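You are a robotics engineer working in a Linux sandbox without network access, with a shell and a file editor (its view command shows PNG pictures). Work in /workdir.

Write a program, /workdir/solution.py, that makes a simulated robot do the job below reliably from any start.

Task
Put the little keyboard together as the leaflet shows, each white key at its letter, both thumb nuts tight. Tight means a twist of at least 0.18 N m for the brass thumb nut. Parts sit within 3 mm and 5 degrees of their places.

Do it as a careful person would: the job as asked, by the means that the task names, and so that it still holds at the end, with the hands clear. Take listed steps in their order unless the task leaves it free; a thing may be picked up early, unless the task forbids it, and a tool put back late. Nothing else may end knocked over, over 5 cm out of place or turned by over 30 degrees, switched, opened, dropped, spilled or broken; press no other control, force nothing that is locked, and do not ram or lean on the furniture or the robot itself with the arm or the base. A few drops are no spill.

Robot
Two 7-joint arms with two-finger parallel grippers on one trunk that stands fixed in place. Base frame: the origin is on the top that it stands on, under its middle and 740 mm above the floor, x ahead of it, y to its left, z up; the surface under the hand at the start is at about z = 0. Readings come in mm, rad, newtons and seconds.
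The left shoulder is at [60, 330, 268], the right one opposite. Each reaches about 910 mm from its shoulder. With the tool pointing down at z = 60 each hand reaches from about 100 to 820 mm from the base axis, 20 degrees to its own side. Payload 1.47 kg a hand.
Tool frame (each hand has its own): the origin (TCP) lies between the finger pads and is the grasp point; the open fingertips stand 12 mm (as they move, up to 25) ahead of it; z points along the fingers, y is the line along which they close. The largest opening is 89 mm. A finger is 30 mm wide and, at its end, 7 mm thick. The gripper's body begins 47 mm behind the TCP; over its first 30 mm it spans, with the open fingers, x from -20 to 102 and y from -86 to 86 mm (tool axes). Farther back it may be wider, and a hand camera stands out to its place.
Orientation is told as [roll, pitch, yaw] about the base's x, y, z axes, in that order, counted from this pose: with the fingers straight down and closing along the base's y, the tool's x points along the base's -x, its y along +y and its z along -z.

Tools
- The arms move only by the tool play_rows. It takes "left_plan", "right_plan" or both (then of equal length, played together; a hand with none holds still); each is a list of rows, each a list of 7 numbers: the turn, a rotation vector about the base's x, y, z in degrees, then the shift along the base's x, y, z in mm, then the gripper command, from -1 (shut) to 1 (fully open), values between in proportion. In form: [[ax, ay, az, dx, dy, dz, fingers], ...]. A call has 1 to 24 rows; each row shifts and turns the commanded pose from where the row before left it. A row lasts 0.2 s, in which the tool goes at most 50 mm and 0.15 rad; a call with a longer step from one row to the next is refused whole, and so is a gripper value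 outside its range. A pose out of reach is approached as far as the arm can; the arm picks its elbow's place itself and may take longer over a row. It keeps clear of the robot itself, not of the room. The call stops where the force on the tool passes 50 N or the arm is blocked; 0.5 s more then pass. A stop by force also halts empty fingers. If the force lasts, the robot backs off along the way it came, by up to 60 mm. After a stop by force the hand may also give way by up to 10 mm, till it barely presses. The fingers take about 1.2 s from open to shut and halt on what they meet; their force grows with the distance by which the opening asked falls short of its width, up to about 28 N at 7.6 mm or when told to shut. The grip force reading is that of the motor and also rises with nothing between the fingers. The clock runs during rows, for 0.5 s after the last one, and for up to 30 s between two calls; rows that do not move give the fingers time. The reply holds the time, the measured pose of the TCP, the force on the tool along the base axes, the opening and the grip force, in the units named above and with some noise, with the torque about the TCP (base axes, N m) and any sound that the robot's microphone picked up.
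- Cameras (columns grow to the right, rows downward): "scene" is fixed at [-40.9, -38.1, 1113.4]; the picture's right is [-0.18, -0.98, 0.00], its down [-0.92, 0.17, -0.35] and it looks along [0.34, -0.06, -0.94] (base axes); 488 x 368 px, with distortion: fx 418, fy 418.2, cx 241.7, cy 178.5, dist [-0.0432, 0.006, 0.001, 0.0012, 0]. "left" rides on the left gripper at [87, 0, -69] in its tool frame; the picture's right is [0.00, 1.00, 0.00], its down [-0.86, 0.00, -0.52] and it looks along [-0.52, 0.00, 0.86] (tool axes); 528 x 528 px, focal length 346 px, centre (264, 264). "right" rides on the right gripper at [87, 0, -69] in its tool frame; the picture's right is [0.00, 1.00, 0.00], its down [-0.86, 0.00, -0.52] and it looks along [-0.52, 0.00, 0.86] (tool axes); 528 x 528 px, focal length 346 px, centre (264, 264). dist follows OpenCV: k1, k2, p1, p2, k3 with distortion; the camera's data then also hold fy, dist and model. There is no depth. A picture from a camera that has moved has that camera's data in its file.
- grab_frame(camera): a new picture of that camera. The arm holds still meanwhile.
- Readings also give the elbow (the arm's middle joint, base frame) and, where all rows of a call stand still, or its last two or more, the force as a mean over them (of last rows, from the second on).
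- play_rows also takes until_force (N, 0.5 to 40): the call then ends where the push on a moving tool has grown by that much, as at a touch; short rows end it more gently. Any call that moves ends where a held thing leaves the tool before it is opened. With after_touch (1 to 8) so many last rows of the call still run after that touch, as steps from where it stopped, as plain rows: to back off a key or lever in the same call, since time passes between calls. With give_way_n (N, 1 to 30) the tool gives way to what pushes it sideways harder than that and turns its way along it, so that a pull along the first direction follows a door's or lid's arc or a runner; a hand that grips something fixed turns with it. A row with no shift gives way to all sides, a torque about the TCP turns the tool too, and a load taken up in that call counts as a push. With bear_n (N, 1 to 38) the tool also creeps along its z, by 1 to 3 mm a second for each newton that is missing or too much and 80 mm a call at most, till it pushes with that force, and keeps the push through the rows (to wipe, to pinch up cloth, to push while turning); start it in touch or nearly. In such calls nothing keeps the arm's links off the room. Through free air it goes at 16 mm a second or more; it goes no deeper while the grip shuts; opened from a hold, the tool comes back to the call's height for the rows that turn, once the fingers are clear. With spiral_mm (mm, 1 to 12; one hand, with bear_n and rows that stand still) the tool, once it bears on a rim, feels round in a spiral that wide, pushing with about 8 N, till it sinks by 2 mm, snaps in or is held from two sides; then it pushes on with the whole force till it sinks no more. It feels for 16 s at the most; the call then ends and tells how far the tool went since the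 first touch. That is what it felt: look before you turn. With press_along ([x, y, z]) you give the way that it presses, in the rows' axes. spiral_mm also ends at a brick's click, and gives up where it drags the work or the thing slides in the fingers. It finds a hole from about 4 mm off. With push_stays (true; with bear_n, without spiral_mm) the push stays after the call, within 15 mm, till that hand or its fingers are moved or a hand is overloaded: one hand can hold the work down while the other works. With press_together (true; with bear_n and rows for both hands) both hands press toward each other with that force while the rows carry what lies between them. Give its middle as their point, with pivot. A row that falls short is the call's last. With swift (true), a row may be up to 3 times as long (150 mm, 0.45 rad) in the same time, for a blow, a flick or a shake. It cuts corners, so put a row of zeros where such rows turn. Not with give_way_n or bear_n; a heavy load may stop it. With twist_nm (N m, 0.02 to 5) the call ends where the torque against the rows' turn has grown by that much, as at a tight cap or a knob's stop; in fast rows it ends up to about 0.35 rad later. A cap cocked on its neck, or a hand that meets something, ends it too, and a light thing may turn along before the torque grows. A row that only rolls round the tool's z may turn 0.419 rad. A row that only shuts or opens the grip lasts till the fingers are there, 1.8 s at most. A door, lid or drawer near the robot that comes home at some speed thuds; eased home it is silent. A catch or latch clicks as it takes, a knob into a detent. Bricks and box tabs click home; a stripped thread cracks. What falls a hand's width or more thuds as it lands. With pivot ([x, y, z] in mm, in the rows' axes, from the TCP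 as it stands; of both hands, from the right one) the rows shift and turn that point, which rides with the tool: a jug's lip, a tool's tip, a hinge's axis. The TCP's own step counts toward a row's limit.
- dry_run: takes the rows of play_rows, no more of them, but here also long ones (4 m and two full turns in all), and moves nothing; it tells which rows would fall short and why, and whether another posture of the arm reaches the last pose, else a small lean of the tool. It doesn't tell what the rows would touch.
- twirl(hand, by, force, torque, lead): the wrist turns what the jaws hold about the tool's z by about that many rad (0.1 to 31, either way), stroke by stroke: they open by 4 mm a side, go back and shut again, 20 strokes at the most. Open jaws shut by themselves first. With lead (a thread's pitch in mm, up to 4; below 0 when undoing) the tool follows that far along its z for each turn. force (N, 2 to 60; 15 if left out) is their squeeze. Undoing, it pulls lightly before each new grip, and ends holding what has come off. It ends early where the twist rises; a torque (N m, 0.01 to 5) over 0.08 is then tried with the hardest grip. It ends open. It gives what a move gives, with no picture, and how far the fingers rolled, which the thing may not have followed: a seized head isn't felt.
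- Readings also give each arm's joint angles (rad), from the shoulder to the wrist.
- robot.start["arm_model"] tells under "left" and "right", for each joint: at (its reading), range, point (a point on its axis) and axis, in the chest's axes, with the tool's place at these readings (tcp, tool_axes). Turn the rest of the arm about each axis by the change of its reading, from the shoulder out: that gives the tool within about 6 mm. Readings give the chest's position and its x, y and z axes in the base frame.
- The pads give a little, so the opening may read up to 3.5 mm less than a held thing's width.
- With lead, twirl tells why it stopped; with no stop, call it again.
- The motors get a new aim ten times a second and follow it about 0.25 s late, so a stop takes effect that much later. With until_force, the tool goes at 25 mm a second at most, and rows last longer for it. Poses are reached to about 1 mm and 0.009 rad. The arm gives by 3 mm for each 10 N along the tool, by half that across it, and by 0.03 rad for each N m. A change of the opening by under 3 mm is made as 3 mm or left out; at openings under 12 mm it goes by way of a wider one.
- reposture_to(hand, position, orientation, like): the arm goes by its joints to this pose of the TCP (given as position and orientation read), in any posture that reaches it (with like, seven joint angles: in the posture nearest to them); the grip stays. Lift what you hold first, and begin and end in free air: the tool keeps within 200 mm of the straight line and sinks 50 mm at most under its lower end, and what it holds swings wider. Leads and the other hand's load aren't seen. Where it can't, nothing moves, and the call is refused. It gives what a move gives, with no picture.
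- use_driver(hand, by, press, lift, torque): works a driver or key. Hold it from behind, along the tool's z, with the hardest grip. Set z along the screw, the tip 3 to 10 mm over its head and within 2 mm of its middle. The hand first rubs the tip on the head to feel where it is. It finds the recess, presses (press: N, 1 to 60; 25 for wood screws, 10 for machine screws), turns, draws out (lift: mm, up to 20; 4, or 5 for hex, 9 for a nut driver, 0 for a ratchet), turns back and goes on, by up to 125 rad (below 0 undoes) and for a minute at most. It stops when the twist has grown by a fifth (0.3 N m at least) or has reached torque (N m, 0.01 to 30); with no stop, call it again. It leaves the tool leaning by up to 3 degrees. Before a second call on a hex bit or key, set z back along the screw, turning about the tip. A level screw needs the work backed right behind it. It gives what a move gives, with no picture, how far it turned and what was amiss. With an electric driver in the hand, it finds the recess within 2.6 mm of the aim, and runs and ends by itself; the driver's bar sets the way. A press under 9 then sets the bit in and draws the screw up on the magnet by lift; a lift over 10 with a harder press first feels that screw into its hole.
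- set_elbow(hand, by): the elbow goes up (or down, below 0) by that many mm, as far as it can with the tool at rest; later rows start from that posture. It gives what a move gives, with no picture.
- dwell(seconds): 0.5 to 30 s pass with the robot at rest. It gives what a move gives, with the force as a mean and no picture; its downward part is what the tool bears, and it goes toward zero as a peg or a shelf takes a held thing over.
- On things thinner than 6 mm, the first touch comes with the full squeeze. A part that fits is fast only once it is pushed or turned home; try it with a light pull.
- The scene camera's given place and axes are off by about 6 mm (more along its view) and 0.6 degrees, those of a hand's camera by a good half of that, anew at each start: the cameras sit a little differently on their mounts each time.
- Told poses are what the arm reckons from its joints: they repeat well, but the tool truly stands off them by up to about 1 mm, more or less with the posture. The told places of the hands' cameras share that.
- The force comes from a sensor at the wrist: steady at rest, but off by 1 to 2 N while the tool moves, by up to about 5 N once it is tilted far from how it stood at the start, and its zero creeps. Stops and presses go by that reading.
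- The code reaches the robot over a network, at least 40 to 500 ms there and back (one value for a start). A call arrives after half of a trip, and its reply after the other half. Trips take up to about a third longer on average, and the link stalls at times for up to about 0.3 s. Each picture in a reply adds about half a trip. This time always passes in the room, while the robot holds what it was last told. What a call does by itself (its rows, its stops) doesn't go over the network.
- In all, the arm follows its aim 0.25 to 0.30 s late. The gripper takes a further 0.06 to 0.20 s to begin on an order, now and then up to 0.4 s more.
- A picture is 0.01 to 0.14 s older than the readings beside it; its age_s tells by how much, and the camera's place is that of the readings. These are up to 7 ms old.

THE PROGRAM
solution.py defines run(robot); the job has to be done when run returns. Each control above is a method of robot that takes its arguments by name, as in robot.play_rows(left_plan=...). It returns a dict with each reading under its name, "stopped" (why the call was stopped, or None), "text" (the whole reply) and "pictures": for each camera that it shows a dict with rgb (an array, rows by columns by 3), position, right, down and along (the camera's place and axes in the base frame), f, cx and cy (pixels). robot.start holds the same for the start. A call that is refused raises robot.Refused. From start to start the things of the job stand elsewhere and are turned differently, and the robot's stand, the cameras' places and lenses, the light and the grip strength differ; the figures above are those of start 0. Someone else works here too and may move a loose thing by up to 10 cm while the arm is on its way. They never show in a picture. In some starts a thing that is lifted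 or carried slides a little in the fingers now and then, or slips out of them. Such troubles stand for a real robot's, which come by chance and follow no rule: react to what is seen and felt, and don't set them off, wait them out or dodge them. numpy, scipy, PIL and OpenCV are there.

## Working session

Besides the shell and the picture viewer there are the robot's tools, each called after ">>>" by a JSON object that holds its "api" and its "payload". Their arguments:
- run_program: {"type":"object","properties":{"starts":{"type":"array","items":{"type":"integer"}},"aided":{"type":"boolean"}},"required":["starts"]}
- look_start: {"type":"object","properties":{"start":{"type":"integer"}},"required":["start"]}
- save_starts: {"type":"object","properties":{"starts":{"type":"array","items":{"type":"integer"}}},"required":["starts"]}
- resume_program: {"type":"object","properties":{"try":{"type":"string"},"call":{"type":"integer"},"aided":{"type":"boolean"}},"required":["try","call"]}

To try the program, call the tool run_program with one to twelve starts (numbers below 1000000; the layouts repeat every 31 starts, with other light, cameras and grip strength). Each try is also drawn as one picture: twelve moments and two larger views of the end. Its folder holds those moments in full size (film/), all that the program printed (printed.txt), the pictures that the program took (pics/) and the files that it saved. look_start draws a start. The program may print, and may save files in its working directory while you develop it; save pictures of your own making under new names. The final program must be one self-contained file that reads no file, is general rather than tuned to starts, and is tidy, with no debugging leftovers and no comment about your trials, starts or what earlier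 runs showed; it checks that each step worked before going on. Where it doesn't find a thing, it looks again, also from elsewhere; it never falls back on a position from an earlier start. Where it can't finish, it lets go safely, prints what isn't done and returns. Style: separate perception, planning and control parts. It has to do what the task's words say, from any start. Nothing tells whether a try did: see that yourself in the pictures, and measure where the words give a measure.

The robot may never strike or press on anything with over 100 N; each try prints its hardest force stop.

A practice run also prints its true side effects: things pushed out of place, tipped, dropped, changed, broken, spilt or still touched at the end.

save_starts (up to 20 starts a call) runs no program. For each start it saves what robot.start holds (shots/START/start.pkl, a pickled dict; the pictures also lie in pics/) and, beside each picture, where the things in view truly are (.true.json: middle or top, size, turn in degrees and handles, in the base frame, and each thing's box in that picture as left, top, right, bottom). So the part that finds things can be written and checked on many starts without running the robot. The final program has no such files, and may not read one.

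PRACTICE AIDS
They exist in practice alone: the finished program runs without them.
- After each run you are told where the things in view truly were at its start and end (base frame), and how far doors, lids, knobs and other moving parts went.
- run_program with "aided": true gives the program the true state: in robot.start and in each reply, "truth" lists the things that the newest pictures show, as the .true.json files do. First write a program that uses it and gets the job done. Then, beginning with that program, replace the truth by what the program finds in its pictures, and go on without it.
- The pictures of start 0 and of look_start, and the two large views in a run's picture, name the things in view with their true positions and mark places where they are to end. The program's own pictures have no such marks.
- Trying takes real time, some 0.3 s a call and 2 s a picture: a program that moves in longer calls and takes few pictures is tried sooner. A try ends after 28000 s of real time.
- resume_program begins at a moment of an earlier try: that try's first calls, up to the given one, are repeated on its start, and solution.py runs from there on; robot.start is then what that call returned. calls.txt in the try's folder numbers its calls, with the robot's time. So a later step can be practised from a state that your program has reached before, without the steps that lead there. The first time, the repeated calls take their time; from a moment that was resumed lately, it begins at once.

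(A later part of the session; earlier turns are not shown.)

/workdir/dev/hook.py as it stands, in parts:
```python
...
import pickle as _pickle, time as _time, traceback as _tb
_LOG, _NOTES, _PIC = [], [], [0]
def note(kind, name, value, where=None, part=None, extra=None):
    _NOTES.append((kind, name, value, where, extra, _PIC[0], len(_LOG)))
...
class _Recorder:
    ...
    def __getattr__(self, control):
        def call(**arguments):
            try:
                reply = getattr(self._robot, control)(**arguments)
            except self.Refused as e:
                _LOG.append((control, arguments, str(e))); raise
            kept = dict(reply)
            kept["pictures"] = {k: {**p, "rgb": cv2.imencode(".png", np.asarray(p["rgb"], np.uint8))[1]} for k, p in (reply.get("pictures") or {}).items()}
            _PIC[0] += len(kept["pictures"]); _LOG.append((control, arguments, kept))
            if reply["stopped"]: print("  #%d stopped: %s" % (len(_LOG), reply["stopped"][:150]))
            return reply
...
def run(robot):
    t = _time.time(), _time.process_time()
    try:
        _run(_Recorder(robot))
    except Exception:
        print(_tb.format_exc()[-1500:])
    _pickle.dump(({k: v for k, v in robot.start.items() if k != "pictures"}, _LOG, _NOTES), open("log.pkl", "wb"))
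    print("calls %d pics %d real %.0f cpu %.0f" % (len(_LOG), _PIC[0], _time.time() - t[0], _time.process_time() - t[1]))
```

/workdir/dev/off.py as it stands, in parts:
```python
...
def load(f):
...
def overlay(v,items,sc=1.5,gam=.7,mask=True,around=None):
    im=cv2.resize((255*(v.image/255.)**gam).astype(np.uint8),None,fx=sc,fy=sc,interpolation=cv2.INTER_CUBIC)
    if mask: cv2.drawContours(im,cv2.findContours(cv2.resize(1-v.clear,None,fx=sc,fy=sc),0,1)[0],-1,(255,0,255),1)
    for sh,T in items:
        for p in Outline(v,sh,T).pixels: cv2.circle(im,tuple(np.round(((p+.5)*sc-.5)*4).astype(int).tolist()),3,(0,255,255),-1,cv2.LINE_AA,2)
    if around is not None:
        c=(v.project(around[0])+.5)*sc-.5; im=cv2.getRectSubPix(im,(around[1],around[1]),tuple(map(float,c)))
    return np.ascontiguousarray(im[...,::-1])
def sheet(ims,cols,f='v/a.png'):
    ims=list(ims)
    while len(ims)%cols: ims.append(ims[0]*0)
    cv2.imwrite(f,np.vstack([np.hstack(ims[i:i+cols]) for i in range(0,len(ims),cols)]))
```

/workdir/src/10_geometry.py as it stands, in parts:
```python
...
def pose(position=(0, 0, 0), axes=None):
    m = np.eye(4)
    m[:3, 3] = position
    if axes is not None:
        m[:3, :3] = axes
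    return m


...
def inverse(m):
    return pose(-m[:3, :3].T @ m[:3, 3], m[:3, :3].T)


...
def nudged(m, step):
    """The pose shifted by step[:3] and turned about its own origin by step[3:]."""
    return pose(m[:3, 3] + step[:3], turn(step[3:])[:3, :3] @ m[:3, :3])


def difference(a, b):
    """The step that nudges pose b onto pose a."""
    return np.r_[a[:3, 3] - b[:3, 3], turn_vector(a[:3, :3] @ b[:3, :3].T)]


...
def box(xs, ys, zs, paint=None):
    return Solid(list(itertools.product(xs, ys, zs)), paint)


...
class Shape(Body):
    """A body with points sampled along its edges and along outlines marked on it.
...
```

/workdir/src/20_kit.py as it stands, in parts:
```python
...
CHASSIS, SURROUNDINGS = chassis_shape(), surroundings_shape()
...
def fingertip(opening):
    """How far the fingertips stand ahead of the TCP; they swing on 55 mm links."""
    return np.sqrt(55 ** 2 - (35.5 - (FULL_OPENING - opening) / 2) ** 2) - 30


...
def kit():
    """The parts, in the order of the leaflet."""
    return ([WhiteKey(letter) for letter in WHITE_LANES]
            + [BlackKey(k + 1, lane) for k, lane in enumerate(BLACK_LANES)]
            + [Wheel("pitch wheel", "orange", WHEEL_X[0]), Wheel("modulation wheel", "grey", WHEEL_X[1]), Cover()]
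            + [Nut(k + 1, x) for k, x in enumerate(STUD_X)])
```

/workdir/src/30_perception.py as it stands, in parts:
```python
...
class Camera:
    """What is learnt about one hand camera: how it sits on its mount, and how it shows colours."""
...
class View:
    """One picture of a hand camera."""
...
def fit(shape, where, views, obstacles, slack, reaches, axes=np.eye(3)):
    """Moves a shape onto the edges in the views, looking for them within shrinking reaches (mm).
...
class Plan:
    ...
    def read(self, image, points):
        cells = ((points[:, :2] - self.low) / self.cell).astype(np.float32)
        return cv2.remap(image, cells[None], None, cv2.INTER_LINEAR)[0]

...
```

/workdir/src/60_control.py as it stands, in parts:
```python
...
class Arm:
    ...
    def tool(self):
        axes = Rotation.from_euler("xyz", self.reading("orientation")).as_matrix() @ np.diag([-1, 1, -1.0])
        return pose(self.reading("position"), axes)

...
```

>>> {"api": "run_program", "payload": {"starts": [128,133,136,145]}}

```text
start 128: the program ran to its end; ended at 437 s after 210 calls; force stops 0; side effects: none; picture: runs/011_start128/film.png
truly, at the start (base frame, mm): keyboard chassis middle [445.0, 150.0, 40.0], turned -90.0 degrees; low c white key middle [500.0, 489.0, 20.0], turned -88.0 degrees; d white key middle [325.0, 442.0, 20.0], turned -91.0 degrees; e white key middle [500.0, 377.0, 20.0], turned -89.0 degrees; f white key middle [327.0, 584.0, 20.0], turned -83.0 degrees; g white key middle [320.0, 377.0, 20.0], turned -88.0 degrees; a white key middle [500.0, 433.0, 20.0], turned -92.0 degrees; b white key middle [293.0, 527.0, 20.0], turned -97.0 degrees; high c white key middle [493.0, 604.0, 20.0], turned -132.0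 degrees; black key middle [493.0, -65.0, 26.0], turned -88.0 degrees; black key middle [493.0, -110.0, 26.0], turned -91.0 degrees; black key middle [623.0, -152.0, 10.0], turned -6.0 degrees; black key middle [502.0, -193.0, 26.0], turned 130.0 degrees; black key middle [570.0, -277.0, 26.0], turned 94.0 degrees; modulation wheel middle [216.0, -165.0, 15.0], turned 12.0 degrees; hinge cover middle [224.0, 142.0, 19.0], turned 47.0 degrees
truly, at the end (base frame, mm): keyboard chassis middle [445.0, 150.0, 40.0], turned -90.0 degrees; low c white key middle [289.0, 29.0, 20.0], turned 0.0 degrees; d white key middle [325.0, 442.0, 20.0], turned -91.0 degrees; e white key middle [500.0, 377.0, 20.0], turned -89.0 degrees; f white key middle [327.0, 584.0, 20.0], turned -83.0 degrees; g white key middle [320.0, 377.0, 20.0], turned -88.0 degrees; a white key middle [500.0, 433.0, 20.0], turned -92.0 degrees; b white key middle [293.0, 527.0, 20.0], turned -97.0 degrees; high c white key middle [493.0, 604.0, 20.0], turned -132.0 degrees; black key middle [493.0, -65.0, 26.0], turned -88.0 degrees; black key middle [493.0, -110.0, 26.0], turned -91.0 degrees; black key middle [623.0, -151.0, 10.0], turned -6.0 degrees; black key middle [502.0, -193.0, 26.0], turned 130.0 degrees; black key middle [570.0, -277.0, 26.0], turned 94.0 degrees; pitch wheel middle [343.0, -284.0, 36.0], turned 123.0 degrees; modulation wheel middle [216.0, -165.0, 15.0], turned 12.0 degrees
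#117 stopped: stopped in row 11 (right hand): the force on the tool changed by as much as was asked; the commanded pose now lies on the row's line, as far along as 
  #125 p32 search white key C 0.91 [291.8, 29.2, 20.5] yaw -0.6 tilt 0.9
  #129 p33 still white key C 0.83 [291.5, 29.5, 19.7] yaw -0.6 tilt 0.6
  #131 p33 grasp white key C 13.60 [287.4, 41.7, 42.3] yaw 89.5 tilt 179.4
  #135 p34 inhand white key C 0.40 [464.7, 198.4, 108.1] yaw -90.0 tilt 19.0 d [17.0, 0.4, -21.1] [0, 332, 4]
white key C: it does not sit in the fingers as it should
  #139 stopped: stopped in row 11 (right hand): the force on the tool changed by as much as was asked; the commanded pose now lies on the row's line, as far along as 
  #147 p36 search white key C 0.89 [291.8, 29.7, 19.9] yaw -0.3 tilt 0.9
  #151 p37 still white key C 0.80 [291.5, 29.6, 19.3] yaw -0.3 tilt 1.0
  #153 p37 grasp white key C 13.60 [286.8, 40.9, 40.5] yaw 89.6 tilt 179.0
  #157 p38 inhand white key C 0.36 [458.6, 198.7, 107.7] yaw -90.4 tilt 22.1 d [10.2, 0.3, -25.3] [0, 387, 4]
white key C: it does not sit in the fingers as it should
  #161 stopped: stopped in row 11 (right hand): the force on the tool changed by as much as was asked; the commanded pose now lies on the row's line, as far along as 
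  #169 p40 search white key C 0.93 [291.2, 29.8, 20.4] yaw -0.7 tilt 0.9
  #173 p41 still white key C 0.81 [290.9, 29.7, 19.7] yaw -0.7 tilt 0.8
  #175 p41 grasp white key C 13.60 [286.7, 41.6, 40.7] yaw 89.3 tilt 179.0
  #179 p42 inhand white key C 0.36 [464.5, 198.5, 107.1] yaw -90.4 tilt 19.1 d [16.8, 0.5, -21.4] [0, 335, 6]
white key C: it does not sit in the fingers as it should
  #191 p44 search white key C 0.94 [291.8, 30.3, 20.7] yaw -0.6 tilt 0.9
  #195 p45 still white key C 0.81 [291.3, 30.2, 19.6] yaw -0.6 tilt 0.7
  #197 p45 grasp white key C 13.60 [287.1, 41.5, 42.3] yaw 89.5 tilt 179.0
  #201 p46 inhand white key C 0.34 [438.0, 198.7, 106.0] yaw -90.1 tilt 10.4 d [-8.2, 0.0, -9.5] [0, 181, 0]
white key C: it does not sit in the fingers as it should
  #205 stopped: stopped in row 11 (right hand): the force on the tool changed by as much as was asked; the commanded pose now lies on the row's line, as far along as 
Not in place: white key C, white key D, white key E, white key F, white key G, white key A, white key B, white key C', black key 1, black key 2, black key 3, black key 4, black key 5, pitch wheel, modulation wheel, hinge cover, thumb nut 1, thumb nut 2
calls 210 pics 46 real 848 cpu 55

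start 133: the program ran to its end; ended at 1139 s after 593 calls; force stops 0; side effects: none; picture: runs/011_start133/film.png
truly, at the start (base frame, mm): keyboard chassis middle [480.0, -35.0, 40.0], turned 83.0 degrees; low c white key middle [501.0, 289.0, 20.0], turned -88.0 degrees; d white key middle [321.0, 233.0, 20.0], turned -92.0 degrees; e white key middle [501.0, 177.0, 20.0], turned -89.0 degrees; f white key middle [321.0, 345.0, 20.0], turned -91.0 degrees; g white key middle [321.0, 177.0, 20.0], turned -88.0 degrees; a white key middle [501.0, 233.0, 20.0], turned -92.0 degrees; b white key middle [321.0, 289.0, 20.0], turned -89.0 degrees; high c white key middle [506.0, 369.0, 20.0], turned -117.0 degrees; black key middle [517.0, -250.0, 26.0], turned -104.0 degrees; black key middle [493.0, -310.0, 26.0], turned -91.0 degrees; black key middle [504.0, -344.0, 26.0], turned 89.0 degrees; black key middle [516.0, -400.0, 26.0], turned 80.0 degrees; black key middle [497.0, -486.0, 26.0], turned -73.0 degrees; pitch wheel middle [240.0, -409.0, 36.0], turned -149.0 degrees; modulation wheel middle [342.0, -456.0, 36.0], turned 8.0 degrees
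truly, at the end (base frame, mm): keyboard chassis middle [480.0, -35.0, 40.0], turned 83.0 degrees; low c white key middle [472.0, -84.0, 38.0], turned 83.0 degrees; d white key middle [474.0, -60.0, 38.0], turned 82.0 degrees; e white key middle [478.0, -37.0, 38.0], turned 83.0 degrees; f white key middle [480.0, -13.0, 38.0], turned 82.0 degrees; g white key middle [483.0, 10.0, 38.0], turned 83.0 degrees; a white key middle [487.0, 34.0, 38.0], turned 83.0 degrees; b white key middle [490.0, 57.0, 38.0], turned 83.0 degrees; high c white key middle [493.0, 81.0, 38.0], turned 83.0 degrees; black key middle [458.0, -2.0, 44.0], turned 83.0 degrees; black key middle [465.0, 51.0, 44.0], turned 83.0 degrees; black key middle [461.0, 26.0, 44.0], turned 83.0 degrees; black key middle [450.0, -71.0, 44.0], turned 82.0 degrees; black key middle [454.0, -43.0, 44.0], turned 83.0 degrees; pitch wheel middle [503.0, -171.0, 53.0], turned -97.0 degrees; modulation wheel middle [507.0, -134.0, 53.0], turned 83.0 degrees
#531 p157 down hinge cover 0.00 [424.7, 83.3, 73.9] yaw 82.5 tilt 179.6 d [-0.1, 0.4, 0.2] [-6, 1, -4]
  #532 p158 inhand hinge cover 0.88 [414.7, 7.1, 48.7] yaw -97.7 tilt 0.7 d [-0.1, 0.0, 0.1] [0, -6, 1]
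  #537 p159 chassis  0.83 [479.7, -35.8, 10.8] yaw 82.6 tilt 0.0
  #537 p159 sits hinge cover 0.92 [415.1, 7.6, 48.4] yaw 82.5 tilt 0.3 d [0.8, -0.1, 0.3] [0, 5, -2]
  #541 p161 search thumb nut 1 0.85 [337.3, -281.5, 18.7] yaw 0.5 tilt 3.9
  #545 p162 still thumb nut 1 0.81 [337.5, -281.3, 18.5] yaw 6.6 tilt 2.2
  #547 p162 grasp thumb nut 1 25.20 [338.2, -281.1, 44.0] yaw 6.6 tilt 177.8
  #551 p163 inhand thumb nut 1 0.84 [396.5, -102.5, 103.7] yaw 22.8 tilt 0.3 d [-4.7, 0.0, 3.9] [0, 7, 0]
  #551 p163 chassis  0.82 [479.9, -35.8, 10.8] yaw 82.7 tilt 0.0
  #553 p164 inhand thumb nut 1 0.83 [401.9, -97.5, 85.1] yaw 22.3 tilt 0.1 d [0.2, 0.0, 0.4] [0, 0, 0]
  #553 p164 chassis  0.82 [479.6, -35.8, 10.8] yaw 82.7 tilt 0.0
  #555 stopped: stopped in row 6 (right hand): the force on the tool changed by as much as was asked; the commanded pose now lies on the row's line, as far along as t
  #555 p164 down thumb nut 1 0.00 [406.1, -96.9, 101.9] yaw 22.8 tilt 179.8 d [0.6, 0.6, 7.6] [1, -2, 2]
  #556 p165 inhand thumb nut 1 0.83 [401.7, -98.8, 71.9] yaw 22.8 tilt 0.8 d [-0.3, -0.0, 0.0] [0, -16, 0]
  #557 stopped: the grip shut on nothing
  #557 p165 twirl the grip shut on nothing 0.00 [404.5, -96.5, 100.6] yaw 62.7 tilt 179.5
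thumb nut 1: it did not get tight
  #563 p167 search thumb nut 1 0.76 [362.9, -91.2, 18.9] yaw 24.6 tilt 177.1
  #567 p169 search thumb nut 1 0.78 [362.5, -91.5, 18.3] yaw 19.9 tilt 177.3
thumb nut 1: no hand can take it where it lies
  #571 p171 search thumb nut 1 0.79 [362.8, -91.2, 19.0] yaw 6.6 tilt 177.4
thumb nut 1: no hand can take it where it lies
  #575 p173 search thumb nut 1 0.77 [362.6, -91.3, 18.4] yaw 11.0 tilt 177.2
thumb nut 1: no hand can take it where it lies
  #579 p175 search thumb nut 1 0.77 [362.6, -91.1, 18.8] yaw 10.8 tilt 178.7
thumb nut 1: no hand can take it where it lies
  #583 p177 search thumb nut 1 0.80 [362.6, -91.3, 18.4] yaw 20.0 tilt 177.7
thumb nut 1: no hand can take it where it lies
  #587 p179 search thumb nut 1 0.77 [362.6, -91.2, 18.5] yaw 22.9 tilt 178.0
thumb nut 1: no hand can take it where it lies
  #591 p181 search thumb nut 1 0.77 [362.6, -91.1, 18.4] yaw 0.6 tilt 177.1
thumb nut 1: no hand can take it where it lies
Not in place: thumb nut 1, thumb nut 2
calls 593 pics 181 real 2326 cpu 86

start 136: the program ran to its end; ended at 745 s after 489 calls; force stops 0; side effects: none; picture: runs/011_start136/film.png
truly, at the start (base frame, mm): keyboard chassis middle [395.0, -100.0, 40.0], turned -90.0 degrees; low c white key middle [450.0, 239.0, 20.0], turned -88.0 degrees; d white key middle [270.0, 183.0, 20.0], turned -92.0 degrees; e white key middle [450.0, 127.0, 20.0], turned -89.0 degrees; f white key middle [287.0, 310.0, 20.0], turned -92.0 degrees; g white key middle [270.0, 127.0, 20.0], turned -88.0 degrees; a white key middle [450.0, 183.0, 20.0], turned -92.0 degrees; b white key middle [270.0, 239.0, 20.0], turned -89.0 degrees; high c white key middle [457.0, 326.0, 20.0], turned 124.0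 degrees; black key middle [443.0, -315.0, 26.0], turned -88.0 degrees; black key middle [443.0, -360.0, 26.0], turned -91.0 degrees; black key middle [443.0, -405.0, 26.0], turned -89.0 degrees; black key middle [443.0, -450.0, 26.0], turned -92.0 degrees; black key middle [416.0, -553.0, 26.0], turned 157.0 degrees; pitch wheel middle [308.0, -453.0, 36.0], turned 54.0 degrees; hinge cover middle [195.0, -57.0, 20.0], turned 49.0 degrees
truly, at the end (base frame, mm): keyboard chassis middle [395.0, -100.0, 40.0], turned -90.0 degrees; low c white key middle [397.0, -51.0, 38.0], turned -90.0 degrees; d white key middle [397.0, -75.0, 38.0], turned -90.0 degrees; e white key middle [397.0, -98.0, 38.0], turned -90.0 degrees; f white key middle [397.0, -122.0, 38.0], turned -90.0 degrees; g white key middle [398.0, -146.0, 38.0], turned -90.0 degrees; a white key middle [397.0, -170.0, 38.0], turned -90.0 degrees; b white key middle [398.0, -193.0, 38.0], turned -90.0 degrees; high c white key middle [397.0, -217.0, 38.0], turned -90.0 degrees; black key middle [421.0, -185.0, 44.0], turned -90.0 degrees; black key middle [422.0, -90.0, 44.0], turned -90.0 degrees; black key middle [422.0, -158.0, 44.0], turned -90.0 degrees; black key middle [422.0, -131.0, 44.0], turned -90.0 degrees; black key middle [421.0, -61.0, 44.0], turned -90.0 degrees; pitch wheel middle [355.0, 31.0, 53.0], turned 91.0 degrees; modulation wheel middle [119.0, -444.0, 15.0], turned 167.0 degrees
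[-5.4, -0.0, -0.3] [0, 80, -1]
  #437 p134 inhand pitch wheel 0.82 [358.3, 29.4, 125.4] yaw 89.9 tilt 15.0 d [5.3, 0.0, 0.3] [0, 0, 0]
  #437 p134 chassis  0.75 [392.7, -101.3, 11.3] yaw -90.3 tilt 0.0
  #439 p135 inhand pitch wheel 0.79 [352.9, 30.4, 94.7] yaw 89.6 tilt 3.5 d [-0.3, -0.0, 0.2] [0, -200, 0]
  #439 p135 chassis  0.74 [392.8, -101.0, 11.3] yaw -90.3 tilt 0.0
  #441 p135 down pitch wheel 0.00 [351.9, 31.3, 89.4] yaw -0.4 tilt 178.8 d [0.5, 1.1, 1.2] [4, -1, -2]
  #442 p136 inhand pitch wheel 0.77 [351.6, 31.4, 56.6] yaw 89.6 tilt 0.2 d [-2.0, -0.0, -1.6] [0, 0, -1]
  #445 p137 inhand pitch wheel 0.74 [353.3, 30.7, 119.9] yaw 89.7 tilt 4.5 d [0.2, -0.0, 5.0] [0, -80, -1]
  #445 p137 chassis  0.71 [392.9, -100.9, 11.3] yaw -90.2 tilt 0.0
  #447 p138 inhand pitch wheel 0.77 [352.8, 30.2, 92.4] yaw 90.0 tilt 4.6 d [-1.3, 0.0, 3.1] [0, 80, 0]
  #447 p138 chassis  0.75 [393.1, -101.1, 11.3] yaw -90.2 tilt 0.0
  #449 p138 down pitch wheel 0.00 [353.6, 30.1, 95.5] yaw -0.2 tilt 179.0 d [-0.9, 0.1, 0.8] [4, 3, 2]
  #450 p139 inhand pitch wheel 0.67 [351.8, 30.3, 56.0] yaw 89.9 tilt 20.2 d [-0.5, -0.0, -1.5] [0, -350, -1]
  #455 p140 chassis  0.70 [392.8, -101.2, 11.3] yaw -90.4 tilt 0.0
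  #455 p140 sits pitch wheel 0.77 [353.5, 30.0, 54.2] yaw -90.0 tilt 0.0 d [0.1, 0.2, 0.5] [0, -1, 7]
  #459 p142 search modulation wheel 0.78 [117.1, -441.3, 15.5] yaw -17.3 tilt 69.0
modulation wheel: no hand can take it where it lies
  #463 p144 search modulation wheel 0.76 [116.9, -441.8, 15.6] yaw -16.5 tilt 68.7
modulation wheel: no hand can take it where it lies
  #467 p146 search modulation wheel 0.77 [117.2, -441.9, 16.2] yaw -16.3 tilt 68.4
modulation wheel: no hand can take it where it lies
  #471 p148 search modulation wheel 0.80 [117.1, -441.2, 15.1] yaw -16.0 tilt 69.1
modulation wheel: no hand can take it where it lies
  #475 p150 search modulation wheel 0.77 [117.1, -441.5, 15.5] yaw -16.4 tilt 68.6
modulation wheel: no hand can take it where it lies
  #479 p152 search modulation wheel 0.79 [117.0, -441.6, 15.6] yaw -17.7 tilt 69.3
modulation wheel: no hand can take it where it lies
  #483 p154 search modulation wheel 0.76 [116.9, -441.9, 15.6] yaw -12.4 tilt 68.2
modulation wheel: no hand can take it where it lies
  #487 p156 search modulation wheel 0.77 [117.2, -441.7, 15.8] yaw -16.1 tilt 68.5
modulation wheel: no hand can take it where it lies
Not in place: modulation wheel, hinge cover, thumb nut 1, thumb nut 2
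calls 489 pics 156 real 1593 cpu 132

start 145: the program ran to its end; ended at 456 s after 281 calls; force stops 0; side effects: none; picture: runs/011_start145/film.png
truly, at the start (base frame, mm): keyboard chassis middle [445.0, 150.0, 40.0], turned -90.0 degrees; low c white key middle [501.0, 489.0, 20.0], turned -88.0 degrees; d white key middle [321.0, 433.0, 20.0], turned -92.0 degrees; e white key middle [501.0, 377.0, 20.0], turned -89.0 degrees; f white key middle [321.0, 545.0, 20.0], turned -91.0 degrees; g white key middle [321.0, 377.0, 20.0], turned -88.0 degrees; a white key middle [501.0, 433.0, 20.0], turned -92.0 degrees; b white key middle [321.0, 489.0, 20.0], turned -89.0 degrees; high c white key middle [433.0, 617.0, 14.0], turned -90.0 degrees; black key middle [493.0, -65.0, 26.0], turned -88.0 degrees; black key middle [494.0, -144.0, 26.0], turned 79.0 degrees; black key middle [586.0, -154.0, 26.0], turned -21.0 degrees; black key middle [482.0, -183.0, 26.0], turned 89.0 degrees; black key middle [471.0, -312.0, 24.0], turned -168.0 degrees; pitch wheel middle [363.0, -249.0, 36.0], turned -2.0 degrees; modulation wheel middle [315.0, -142.0, 36.0], turned -35.0 degrees
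truly, at the end (base frame, mm): keyboard chassis middle [445.0, 150.0, 40.0], turned -90.0 degrees; low c white key middle [447.0, 199.0, 38.0], turned -90.0 degrees; d white key middle [447.0, 175.0, 38.0], turned -90.0 degrees; e white key middle [448.0, 151.0, 38.0], turned -90.0 degrees; f white key middle [290.0, 131.0, 20.0], turned 0.0 degrees; g white key middle [321.0, 377.0, 20.0], turned -88.0 degrees; a white key middle [501.0, 433.0, 20.0], turned -92.0 degrees; b white key middle [321.0, 489.0, 20.0], turned -89.0 degrees; high c white key middle [433.0, 617.0, 14.0], turned -90.0 degrees; black key middle [493.0, -65.0, 26.0], turned -88.0 degrees; black key middle [494.0, -144.0, 26.0], turned 79.0 degrees; black key middle [586.0, -154.0, 26.0], turned -21.0 degrees; black key middle [482.0, -183.0, 26.0], turned 89.0 degrees; black key middle [471.0, -313.0, 24.0], turned -167.0 degrees; pitch wheel middle [363.0, -249.0, 36.0], turned -2.0 degrees; modulation wheel middle [315.0, -142.0, 36.0], turned -35.0 degrees
50 [284.3, 128.1, 46.3] yaw 90.7 tilt 179.7
  #203 p58 inhand white key F 0.77 [448.2, 127.0, 109.1] yaw -90.2 tilt 0.8 d [0.5, 0.5, -1.5] [0, 12, 5]
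  #203 p58 chassis  0.79 [445.3, 149.5, 11.0] yaw -90.0 tilt 0.0
white key F: it has slid too far in the fingers
  #207 stopped: stopped in row 11 (right hand): the force on the tool changed by as much as was asked; the commanded pose now lies on the row's line, as far along as 
  #215 p60 search white key F 0.95 [288.9, 130.3, 20.6] yaw 0.2 tilt 0.7
  #219 p61 still white key F 0.95 [288.7, 130.3, 20.4] yaw 0.2 tilt 0.2
  #221 p61 grasp white key F 12.50 [283.3, 129.8, 45.8] yaw 90.2 tilt 179.8
  #225 p62 inhand white key F 0.81 [447.8, 127.0, 110.0] yaw -90.3 tilt 0.9 d [0.7, 0.4, -1.8] [0, 15, 4]
  #225 p62 chassis  0.81 [445.6, 149.5, 11.0] yaw -90.0 tilt 0.0
white key F: it has slid too far in the fingers
  #229 stopped: stopped in row 11 (right hand): the force on the tool changed by as much as was asked; the commanded pose now lies on the row's line, as far along as 
  #237 p64 search white key F 0.95 [289.1, 129.8, 20.6] yaw 0.4 tilt 0.5
  #241 p65 still white key F 0.95 [289.0, 129.8, 20.5] yaw 0.4 tilt 0.2
  #243 p65 grasp white key F 12.50 [284.5, 129.0, 45.6] yaw 90.3 tilt 179.7
  #247 p66 inhand white key F 0.70 [447.8, 126.9, 109.2] yaw -90.3 tilt 0.2 d [0.7, 0.6, -1.1] [0, 4, 6]
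  #247 p66 chassis  0.80 [445.4, 149.4, 10.9] yaw -90.0 tilt 0.0
white key F: it has slid too far in the fingers
  #251 stopped: stopped in row 11 (right hand): the force on the tool changed by as much as was asked; the commanded pose now lies on the row's line, as far along as 
  #259 p68 search white key F 0.95 [290.2, 129.9, 20.6] yaw 0.5 tilt 0.6
  #263 p69 still white key F 0.94 [290.1, 129.9, 20.5] yaw 0.5 tilt 0.1
  #265 p69 grasp white key F 12.50 [285.5, 129.6, 45.9] yaw 90.6 tilt 179.8
  #269 p70 inhand white key F 0.81 [448.3, 127.2, 109.0] yaw -90.3 tilt 0.7 d [0.9, 0.4, -1.0] [0, 7, 4]
  #269 p70 chassis  0.80 [445.4, 149.6, 10.9] yaw -90.0 tilt 0.0
  #271 p71 inhand white key F 0.84 [447.7, 126.9, 69.8] yaw -90.3 tilt 0.2 d [-0.1, 0.3, -0.1] [0, 1, 3]
  #271 p71 chassis  0.82 [445.4, 149.4, 10.9] yaw -90.0 tilt 0.0
white key F: it has slid too far in the fingers
Not in place: white key F, white key G, white key A, white key B, white key C', black key 1, black key 2, black key 3, black key 4, black key 5, pitch wheel, modulation wheel, hinge cover, thumb nut 1, thumb nut 2
calls 281 pics 71 real 974 cpu 76
```

```bash
cd /workdir
python3 - <<'E'
s=open('/workdir/dev/hook.py').read()
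s=s.replace('_LOG, _NOTES, _PIC = [], [], [0]\n','''_LOG, _NOTES, _PIC, _LINES, _print = [], [], [0], [], print
def print(text):
    _LINES.append(text)
''')
s=s.replace('''    print("calls %d''','''    open("notes.txt", "w").write("\\n".join(_LINES) + "\\n")
    _print("\\n".join(l[:900 if "Traceback" in l else 110] for l in dict.fromkeys(_LINES) if not l.startswith("  #")))
    _print("calls %d''')
s=s.replace('print(_tb.format_exc()[-1500:])','print("Traceback " + _tb.format_exc()[-850:])').replace('[:150]))','[:70]))')
open('/workdir/dev/hook.py','w').write(s)
E
for s in 128 133 136 145; do cp runs/011_start$s/printed.txt runs/011_start$s/notes.txt; grep calibrate runs/011_start$s/printed.txt; done; grep -v "p15 search\|p14 search\|stopped" runs/011_start128/printed.txt | sed -n 3,12p;  grep -v "stopped" runs/011_start133/printed.txt | grep "inhand\|down\|sits\|^[a-z]" | awk '{ if ($3=="inhand"||$3=="down"||$3=="sits") {s=$0; sub(/ \[.* d /," ",s); sub(/^ *#[0-9]* /,"",s); sub(/ key /,"",s); print s} else print}' | tr -d ',' | head -70
```

```text
  #23 p10 calibrate right 0.65 [445.7, 151.6, 11.0] yaw -90.2 tilt 0.0 d [0.2, -5.4, -3.7] [-23, -15, 6]
  #32 p14 calibrate left 0.25 [444.9, 150.2, 11.0] yaw -90.0 tilt 0.0 d [-1.8, -2.0, -1.8] [3, 8, -3]
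  #25 p11 calibrate right 0.27 [479.7, -35.4, 11.0] yaw 82.7 tilt 0.0 d [2.9, 0.8, 0.2] [1, -4, 4]
  #34 p15 calibrate left 0.21 [479.7, -35.4, 11.0] yaw 82.7 tilt 0.0 d [0.4, -0.2, -9.2] [2, -3, 9]
  #25 p11 calibrate right 0.42 [393.6, -102.0, 11.0] yaw -90.2 tilt 0.0 d [-0.5, 1.5, 0.6] [5, 1, 4]
  #34 p15 calibrate left 0.24 [394.5, -100.3, 11.0] yaw -90.0 tilt 0.0 d [-0.2, 1.4, -2.8] [4, 6, 1]
  #25 p11 calibrate right 0.35 [445.4, 149.5, 11.0] yaw -90.1 tilt 0.0 d [0.6, 1.8, -4.0] [3, -1, -2]
  #34 p15 calibrate left 0.24 [445.6, 149.9, 11.0] yaw -89.8 tilt 0.0 d [1.1, -0.5, 2.5] [-5, 0, -2]
  #36 p16 search white key C 0.94 [500.4, 489.0, 20.3] yaw -88.1 tilt 0.4
  #40 p17 still white key C 0.91 [500.4, 489.0, 20.5] yaw -88.1 tilt 0.3
  #42 p17 grasp white key C 13.60 [511.6, 494.6, 42.0] yaw 1.6 tilt 179.7
  #46 p18 inhand white key C 0.51 [442.6, 197.8, 109.7] yaw -90.0 tilt 14.9 d [-8.5, -0.1, 16.8] [0, -260, -2]
  #46 p18 chassis  0.91 [444.7, 150.1, 11.0] yaw -90.0 tilt 0.0
white key C: it has slid too far in the fingers
  #59 p20 search white key C 0.90 [292.5, 40.4, 20.3] yaw -0.6 tilt 0.9
  #59 p20 search black key 5 0.50 [355.2, -102.4, 25.7] yaw 179.6 tilt 4.4
  #63 p21 still white key C 0.82 [292.2, 40.3, 19.5] yaw -0.6 tilt 0.8
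  #65 p21 grasp white key C 13.60 [287.0, 51.5, 41.7] yaw 89.3 tilt 179.4
p19 inhand whiteC 0.83 [0.8 0.3 -1.1] [0 1 3]
p20 inhand whiteC 0.92 [0.2 0.0 -0.0] [0 5 -1]
p20 down whiteC 0.00 [0.4 -0.2 0.4] [3 2 -2]
p21 inhand whiteC 0.91 [0.1 -0.0 0.5] [0 -5 -1]
p22 sits whiteC 0.95 [-0.3 -0.5 0.4] [0 1 -1]
p26 inhand whiteD 0.89 [1.1 0.1 -1.6] [0 11 1]
p27 inhand whiteD 0.91 [-0.4 -0.0 0.0] [0 -4 0]
p27 down whiteD 0.00 [-0.2 -0.6 1.1] [2 0 -4]
p28 inhand whiteD 0.90 [0.1 0.3 0.6] [0 -1 3]
p29 sits whiteD 0.93 [0.1 0.2 0.4] [0 -1 -3]
p33 inhand whiteE 0.81 [0.5 0.2 -0.5] [0 -1 2]
p34 inhand whiteE 0.90 [-0.2 -0.1 -0.3] [0 3 -3]
p34 down whiteE 0.00 [-0.1 -0.3 1.8] [0 0 -1]
p35 inhand whiteE 0.88 [-0.1 0.2 0.8] [0 0 1]
p36 sits whiteE 0.93 [-0.0 -0.2 0.2] [0 -2 2]
p40 inhand whiteF 0.76 [-0.1 0.7 0.1] [0 -4 9]
p41 inhand whiteF 0.82 [0.1 -0.3 0.2] [0 -1 -4]
p41 down whiteF 10.00 [0.2 0.2 10.1] [-5 0 -4]
p42 inhand whiteF 0.93 [-0.2 -0.2 -0.3] [0 -2 -4]
p43 sits whiteF 0.95 [-0.4 -0.2 -0.5] [-6 2 7]
p47 inhand whiteG 0.90 [0.0 -0.0 -0.2] [0 -6 -1]
p48 inhand whiteG 0.90 [0.1 0.3 -0.3] [0 4 3]
p48 down whiteG 0.00 [-0.2 0.1 0.7] [2 0 2]
p49 inhand whiteG 0.92 [-0.4 -0.0 0.4] [0 -3 -1]
p50 sits whiteG 0.96 [0.1 -0.1 -0.1] [-4 1 5]
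p54 inhand whiteA 0.87 [0.3 0.4 -0.1] [0 0 5]
p55 inhand whiteA 0.93 [0.5 -0.2 -1.0] [0 3 -3]
p55 down whiteA 0.00 [0.1 -0.4 18.3] [-1 -6 -6]
p56 inhand whiteA 0.91 [0.0 0.1 -0.1] [0 4 1]
p57 inhand whiteA 0.86 [0.0 -0.1 0.4] [0 -6 -1]
p58 inhand whiteA 0.92 [-0.1 0.2 -0.0] [0 2 2]
p58 down whiteA 0.00 [0.0 -0.0 0.3] [1 -3 1]
p59 inhand whiteA 0.92 [-0.4 -0.1 0.3] [0 0 -1]
p60 sits whiteA 0.96 [-0.1 -0.7 -0.1] [-3 0 6]
p64 inhand whiteB 0.88 [0.7 -0.0 0.6] [0 -9 0]
p65 inhand whiteB 0.90 [-0.4 0.3 -0.7] [0 5 3]
p65 down whiteB 0.00 [0.4 -0.3 0.5] [2 1 -3]
p66 inhand whiteB 0.92 [0.2 -0.5 0.5] [0 -4 -5]
p67 sits whiteB 0.93 [-0.3 -0.6 0.1] [-3 1 -1]
p71 inhand whiteC' 0.95 [0.3 -0.1 0.6] [0 -3 0]
p72 inhand whiteC' 0.92 [0.1 -0.0 0.0] [0 -2 -2]
p72 down whiteC' 9.00 [0.3 -0.2 8.5] [1 -3 1]
p73 inhand whiteC' 0.95 [-0.2 0.2 0.3] [0 0 1]
p74 sits whiteC' 0.97 [0.3 -0.6 -0.2] [-3 2 5]
p78 inhand black1 0.83 [-0.4 -0.0 0.5] [0 -1 1]
p82 inhand black1 0.87 [-0.3 0.3 0.1] [0 -6 5]
p83 inhand black1 0.82 [0.9 -0.1 -1.1] [0 19 -1]
p83 down black1 0.00 [0.2 -0.8 0.8] [5 8 -1]
p84 inhand black1 0.81 [-0.6 0.2 -0.2] [0 -1 2]
p85 sits black1 0.83 [-0.4 -0.6 0.4] [7 9 -8]
p89 inhand black2 0.87 [-1.0 -0.2 0.2] [0 9 -3]
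p90 inhand black2 0.91 [1.0 0.2 0.5] [0 9 2]
p90 down black2 0.00 [0.7 0.1 0.0] [-2 4 -2]
p91 inhand black2 0.87 [-0.2 0.1 -0.1] [0 -10 1]
p92 sits black2 0.85 [0.3 -0.5 0.1] [4 0 -1]
p96 inhand black3 0.87 [0.2 -0.1 -0.6] [0 -4 -2]
p97 inhand black3 0.78 [0.3 0.4 0.1] [0 12 7]
p97 down black3 0.00 [0.2 0.4 0.5] [2 1 0]
p98 inhand black3 0.86 [-0.6 -0.2 0.3] [0 -10 -4]
p99 sits black3 0.79 [-0.4 0.4 0.4] [10 9 2]
p103 inhand black4 0.86 [-2.2 0.0 1.3] [0 -30 -1]
p107 inhand black4 0.68 [-4.8 0.1 12.8] [0 -153 2]
p108 inhand black4 0.69 [1.9 0.2 -3.3] [-1 52 4]
p108 down black4 0.00 [0.7 -0.4 12.1] [-3 0 -5]
p109 inhand black4 0.65 [-1.9 0.1 2.6] [0 -24 1]
p110 inhand black4 0.78 [4.5 0.4 -10.2] [-1 113 6]
p111 inhand black4 0.81 [0.9 -0.0 -1.5] [0 13 0]
p111 down black4 0.00 [0.1 0.1 -0.4] [-3 5 -2]
p112 inhand black4 0.84 [1.0 -0.1 -4.9] [0 55 -2]
p113 sits black4 0.80 [0.4 0.5 0.3] [9 -2 11]
```

```bash
cd /workdir; cat >> dev/off.py <<'E'
class Run:
    """Views of a logged run; V[n] is picture number n (as in 'pN' of notes.txt)."""
    def __init__(s,d):
        d=glob.glob('/workdir/runs/*'+str(d))[-1]; s.dir=d
        s.start,s.log,s.notes=pickle.load(open(d+'/log.pkl','rb')); s.cams={h:Camera() for h in('left','right')}; s.pics=[None]; last=s.start; s.cache={}
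        for n in s.notes:
            if n[0]=='calibrate': s.cams[n[1]].mount=nudged(np.eye(4),n[4]); s.chassis=n[3]; s.ncal=n[5]
        for c,a,r in s.log:
            if isinstance(r,str): continue
            if 'left_position' in r: last=r
            for h,p in r['pictures'].items(): s.pics.append((h,p,last))
    def __getitem__(s,n):
        if n not in s.cache:
            h,p,l=s.pics[n]; T=pose(l[h+'_position'],Rotation.from_euler('xyz',l[h+'_orientation']).as_matrix()@np.diag([-1,1,-1.]))
            v=s.cache[n]=View({**p,'rgb':cv2.imdecode(p['rgb'],-1)},s.cams[h],T,l[h+'_opening']); v.hand=h; v.n=n
        return s.cache[n]
    def at(s,n,kind): return [x for x in s.notes if x[5]==n and x[0]==kind]
    def show(s,n,sc=1.,gam=.7,chassis=False,**k):
        P={p.name:p for p in KIT}
        it=[(P[x[1]].shape,x[3]) for x in s.notes if x[5]==n and x[0] in('inhand','still','search','sits') and x[3] is not None]
        if chassis: it.append((CHASSIS,(s.at(n,'chassis') or [[0,0,0,s.chassis]])[0][3]))
        return overlay(s[n],it,sc,gam,**k)
KIT=kit(); PART={p.name:p for p in KIT}
E
python3 - <<'E'
exec(open('dev/off.py').read())
A,B,C=Run(128),Run(133),Run(136)
sheet([A.show(18),A.show(34),B.show(107),B.show(163),B.show(164),C.show(134)],3)
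E
```

```text
(no output)
```

View /workdir/v/a.png

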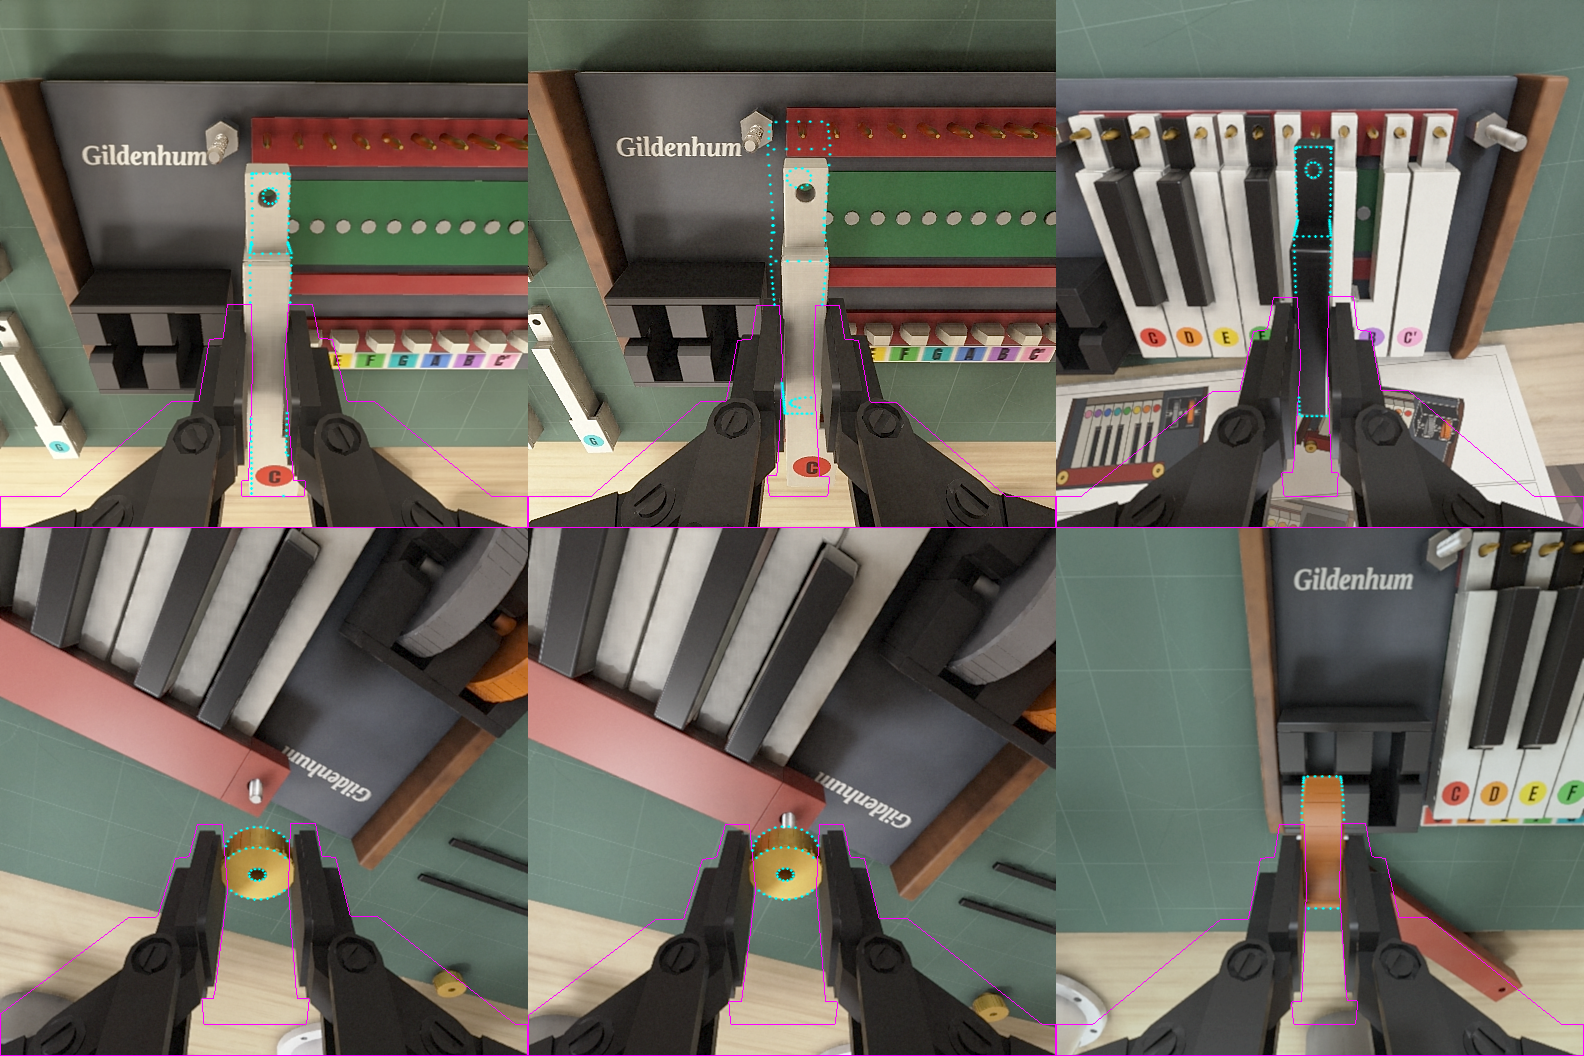

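```bash
cd /workdir; cat > dev/t8.py <<'E'
exec(open('dev/off.py').read())
def pads(o):
    h,t=o/2,fingertip(o)
    sh=Shape([box((-1,1),(-1,1),(-201,-200))],[(np.array([(15,s*h,t),(-15,s*h,t),(-15,s*h,t-40),(15,s*h,t-40)]),-s*Y) for s in(-1,1)],1.5)
    P=sh.points; k=((P[:,2]>t-.1)&(abs(P[:,0])<12))|((P[:,0]<-14.9)&(P[:,2]<t-3)&(P[:,2]>t-34))
    for a in('points','tangents','normals','spans','marked','sharp'): setattr(sh,a,getattr(sh,a)[k])
    return sh
sets=[]
for s in(4,9,12,21):
    V=load(f'runs/010_start{s}/data.pkl')[0]; sets+=[(s,h,[v for v in V if v.hand==h][:7]) for h in('left','right')]
for s in(128,133,136,145):
    R=Run(s); sets+=[(s,h,[R[n] for n in range(1,R.ncal+1) if R.pics[n][0]==h]) for h in('left','right')]
ims=[]
for s,h,V in sets:
    sh=pads(88.8); D=[difference(inverse(v.tool)@fit(sh,v.tool,[v],(),(9,9,9,1e-5,1e-5,1e-5),(4,3,2,1,1),v.tool[:3,:3]),np.eye(4))[:3] for v in V]
    print(s,h,np.median(D,0).round(1),np.std(D,0).round(1),difference(V[0].camera.mount,np.eye(4))[:3].round(1),[v.opening for v in V][:3])
    if s in(9,133): ims.append(overlay(V[-1],[(sh,V[-1].tool)],2.6,.5,False)[760:1250,:])
sheet(ims[:2],1)
E
python3 dev/t8.py
```

```text
4 left [0. 0. 0.] [0. 0. 0.] [ 1.3  3.  -6. ] [88.9, 88.9, 88.9]
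4 right [0. 0. 0.] [0. 0. 0.] [-0.8  1.3 -0.5] [88.9, 88.9, 88.9]
9 left [0. 0. 0.] [0. 0. 0.] [ 1.2 -3.4 -3. ] [88.9, 88.9, 88.9]
9 right [0. 0. 0.] [0. 0. 0.] [ 3.3 -0.6 -0.7] [88.9, 88.9, 88.9]
12 left [0. 0. 0.] [0. 0. 0.] [ 0.3 -0.3  0.5] [88.8, 88.8, 88.8]
12 right [0. 0. 0.] [0. 0. 0.] [ 0.9 -1.3  5.8] [88.8, 88.8, 88.8]
21 left [0. 0. 0.] [0. 0. 0.] [-0.5  2.1  2.1] [88.8, 88.8, 88.8]
21 right [0. 0. 0.] [0. 0. 0.] [ 2.8  0.  -5.9] [88.8, 88.8, 88.8]
128 left [0. 0. 0.] [0. 0. 0.] [-1.8 -2.  -1.8] [88.8, 88.8, 88.8]
128 right [0. 0. 0.] [0. 0. 0.] [ 0.2 -5.4 -3.7] [88.8, 88.8, 88.8]
133 left [0. 0. 0.] [0. 0. 0.] [ 0.4 -0.2 -9.2] [88.7, 88.7, 88.7]
133 right [0. 0. 0.] [0. 0. 0.] [2.9 0.8 0.2] [88.7, 88.7, 88.7]
136 left [0. 0. 0.] [0. 0. 0.] [-0.2  1.4 -2.8] [88.7, 88.7, 88.7]
136 right [0. 0. 0.] [0. 0. 0.] [-0.5  1.5  0.6] [88.7, 88.7, 88.7]
145 left [0. 0. 0.] [0. 0. 0.] [ 1.1 -0.5  2.5] [88.7, 88.7, 88.7]
145 right [0. 0. 0.] [0. 0. 0.] [ 0.6  1.8 -4. ] [88.7, 88.7, 88.7]
```

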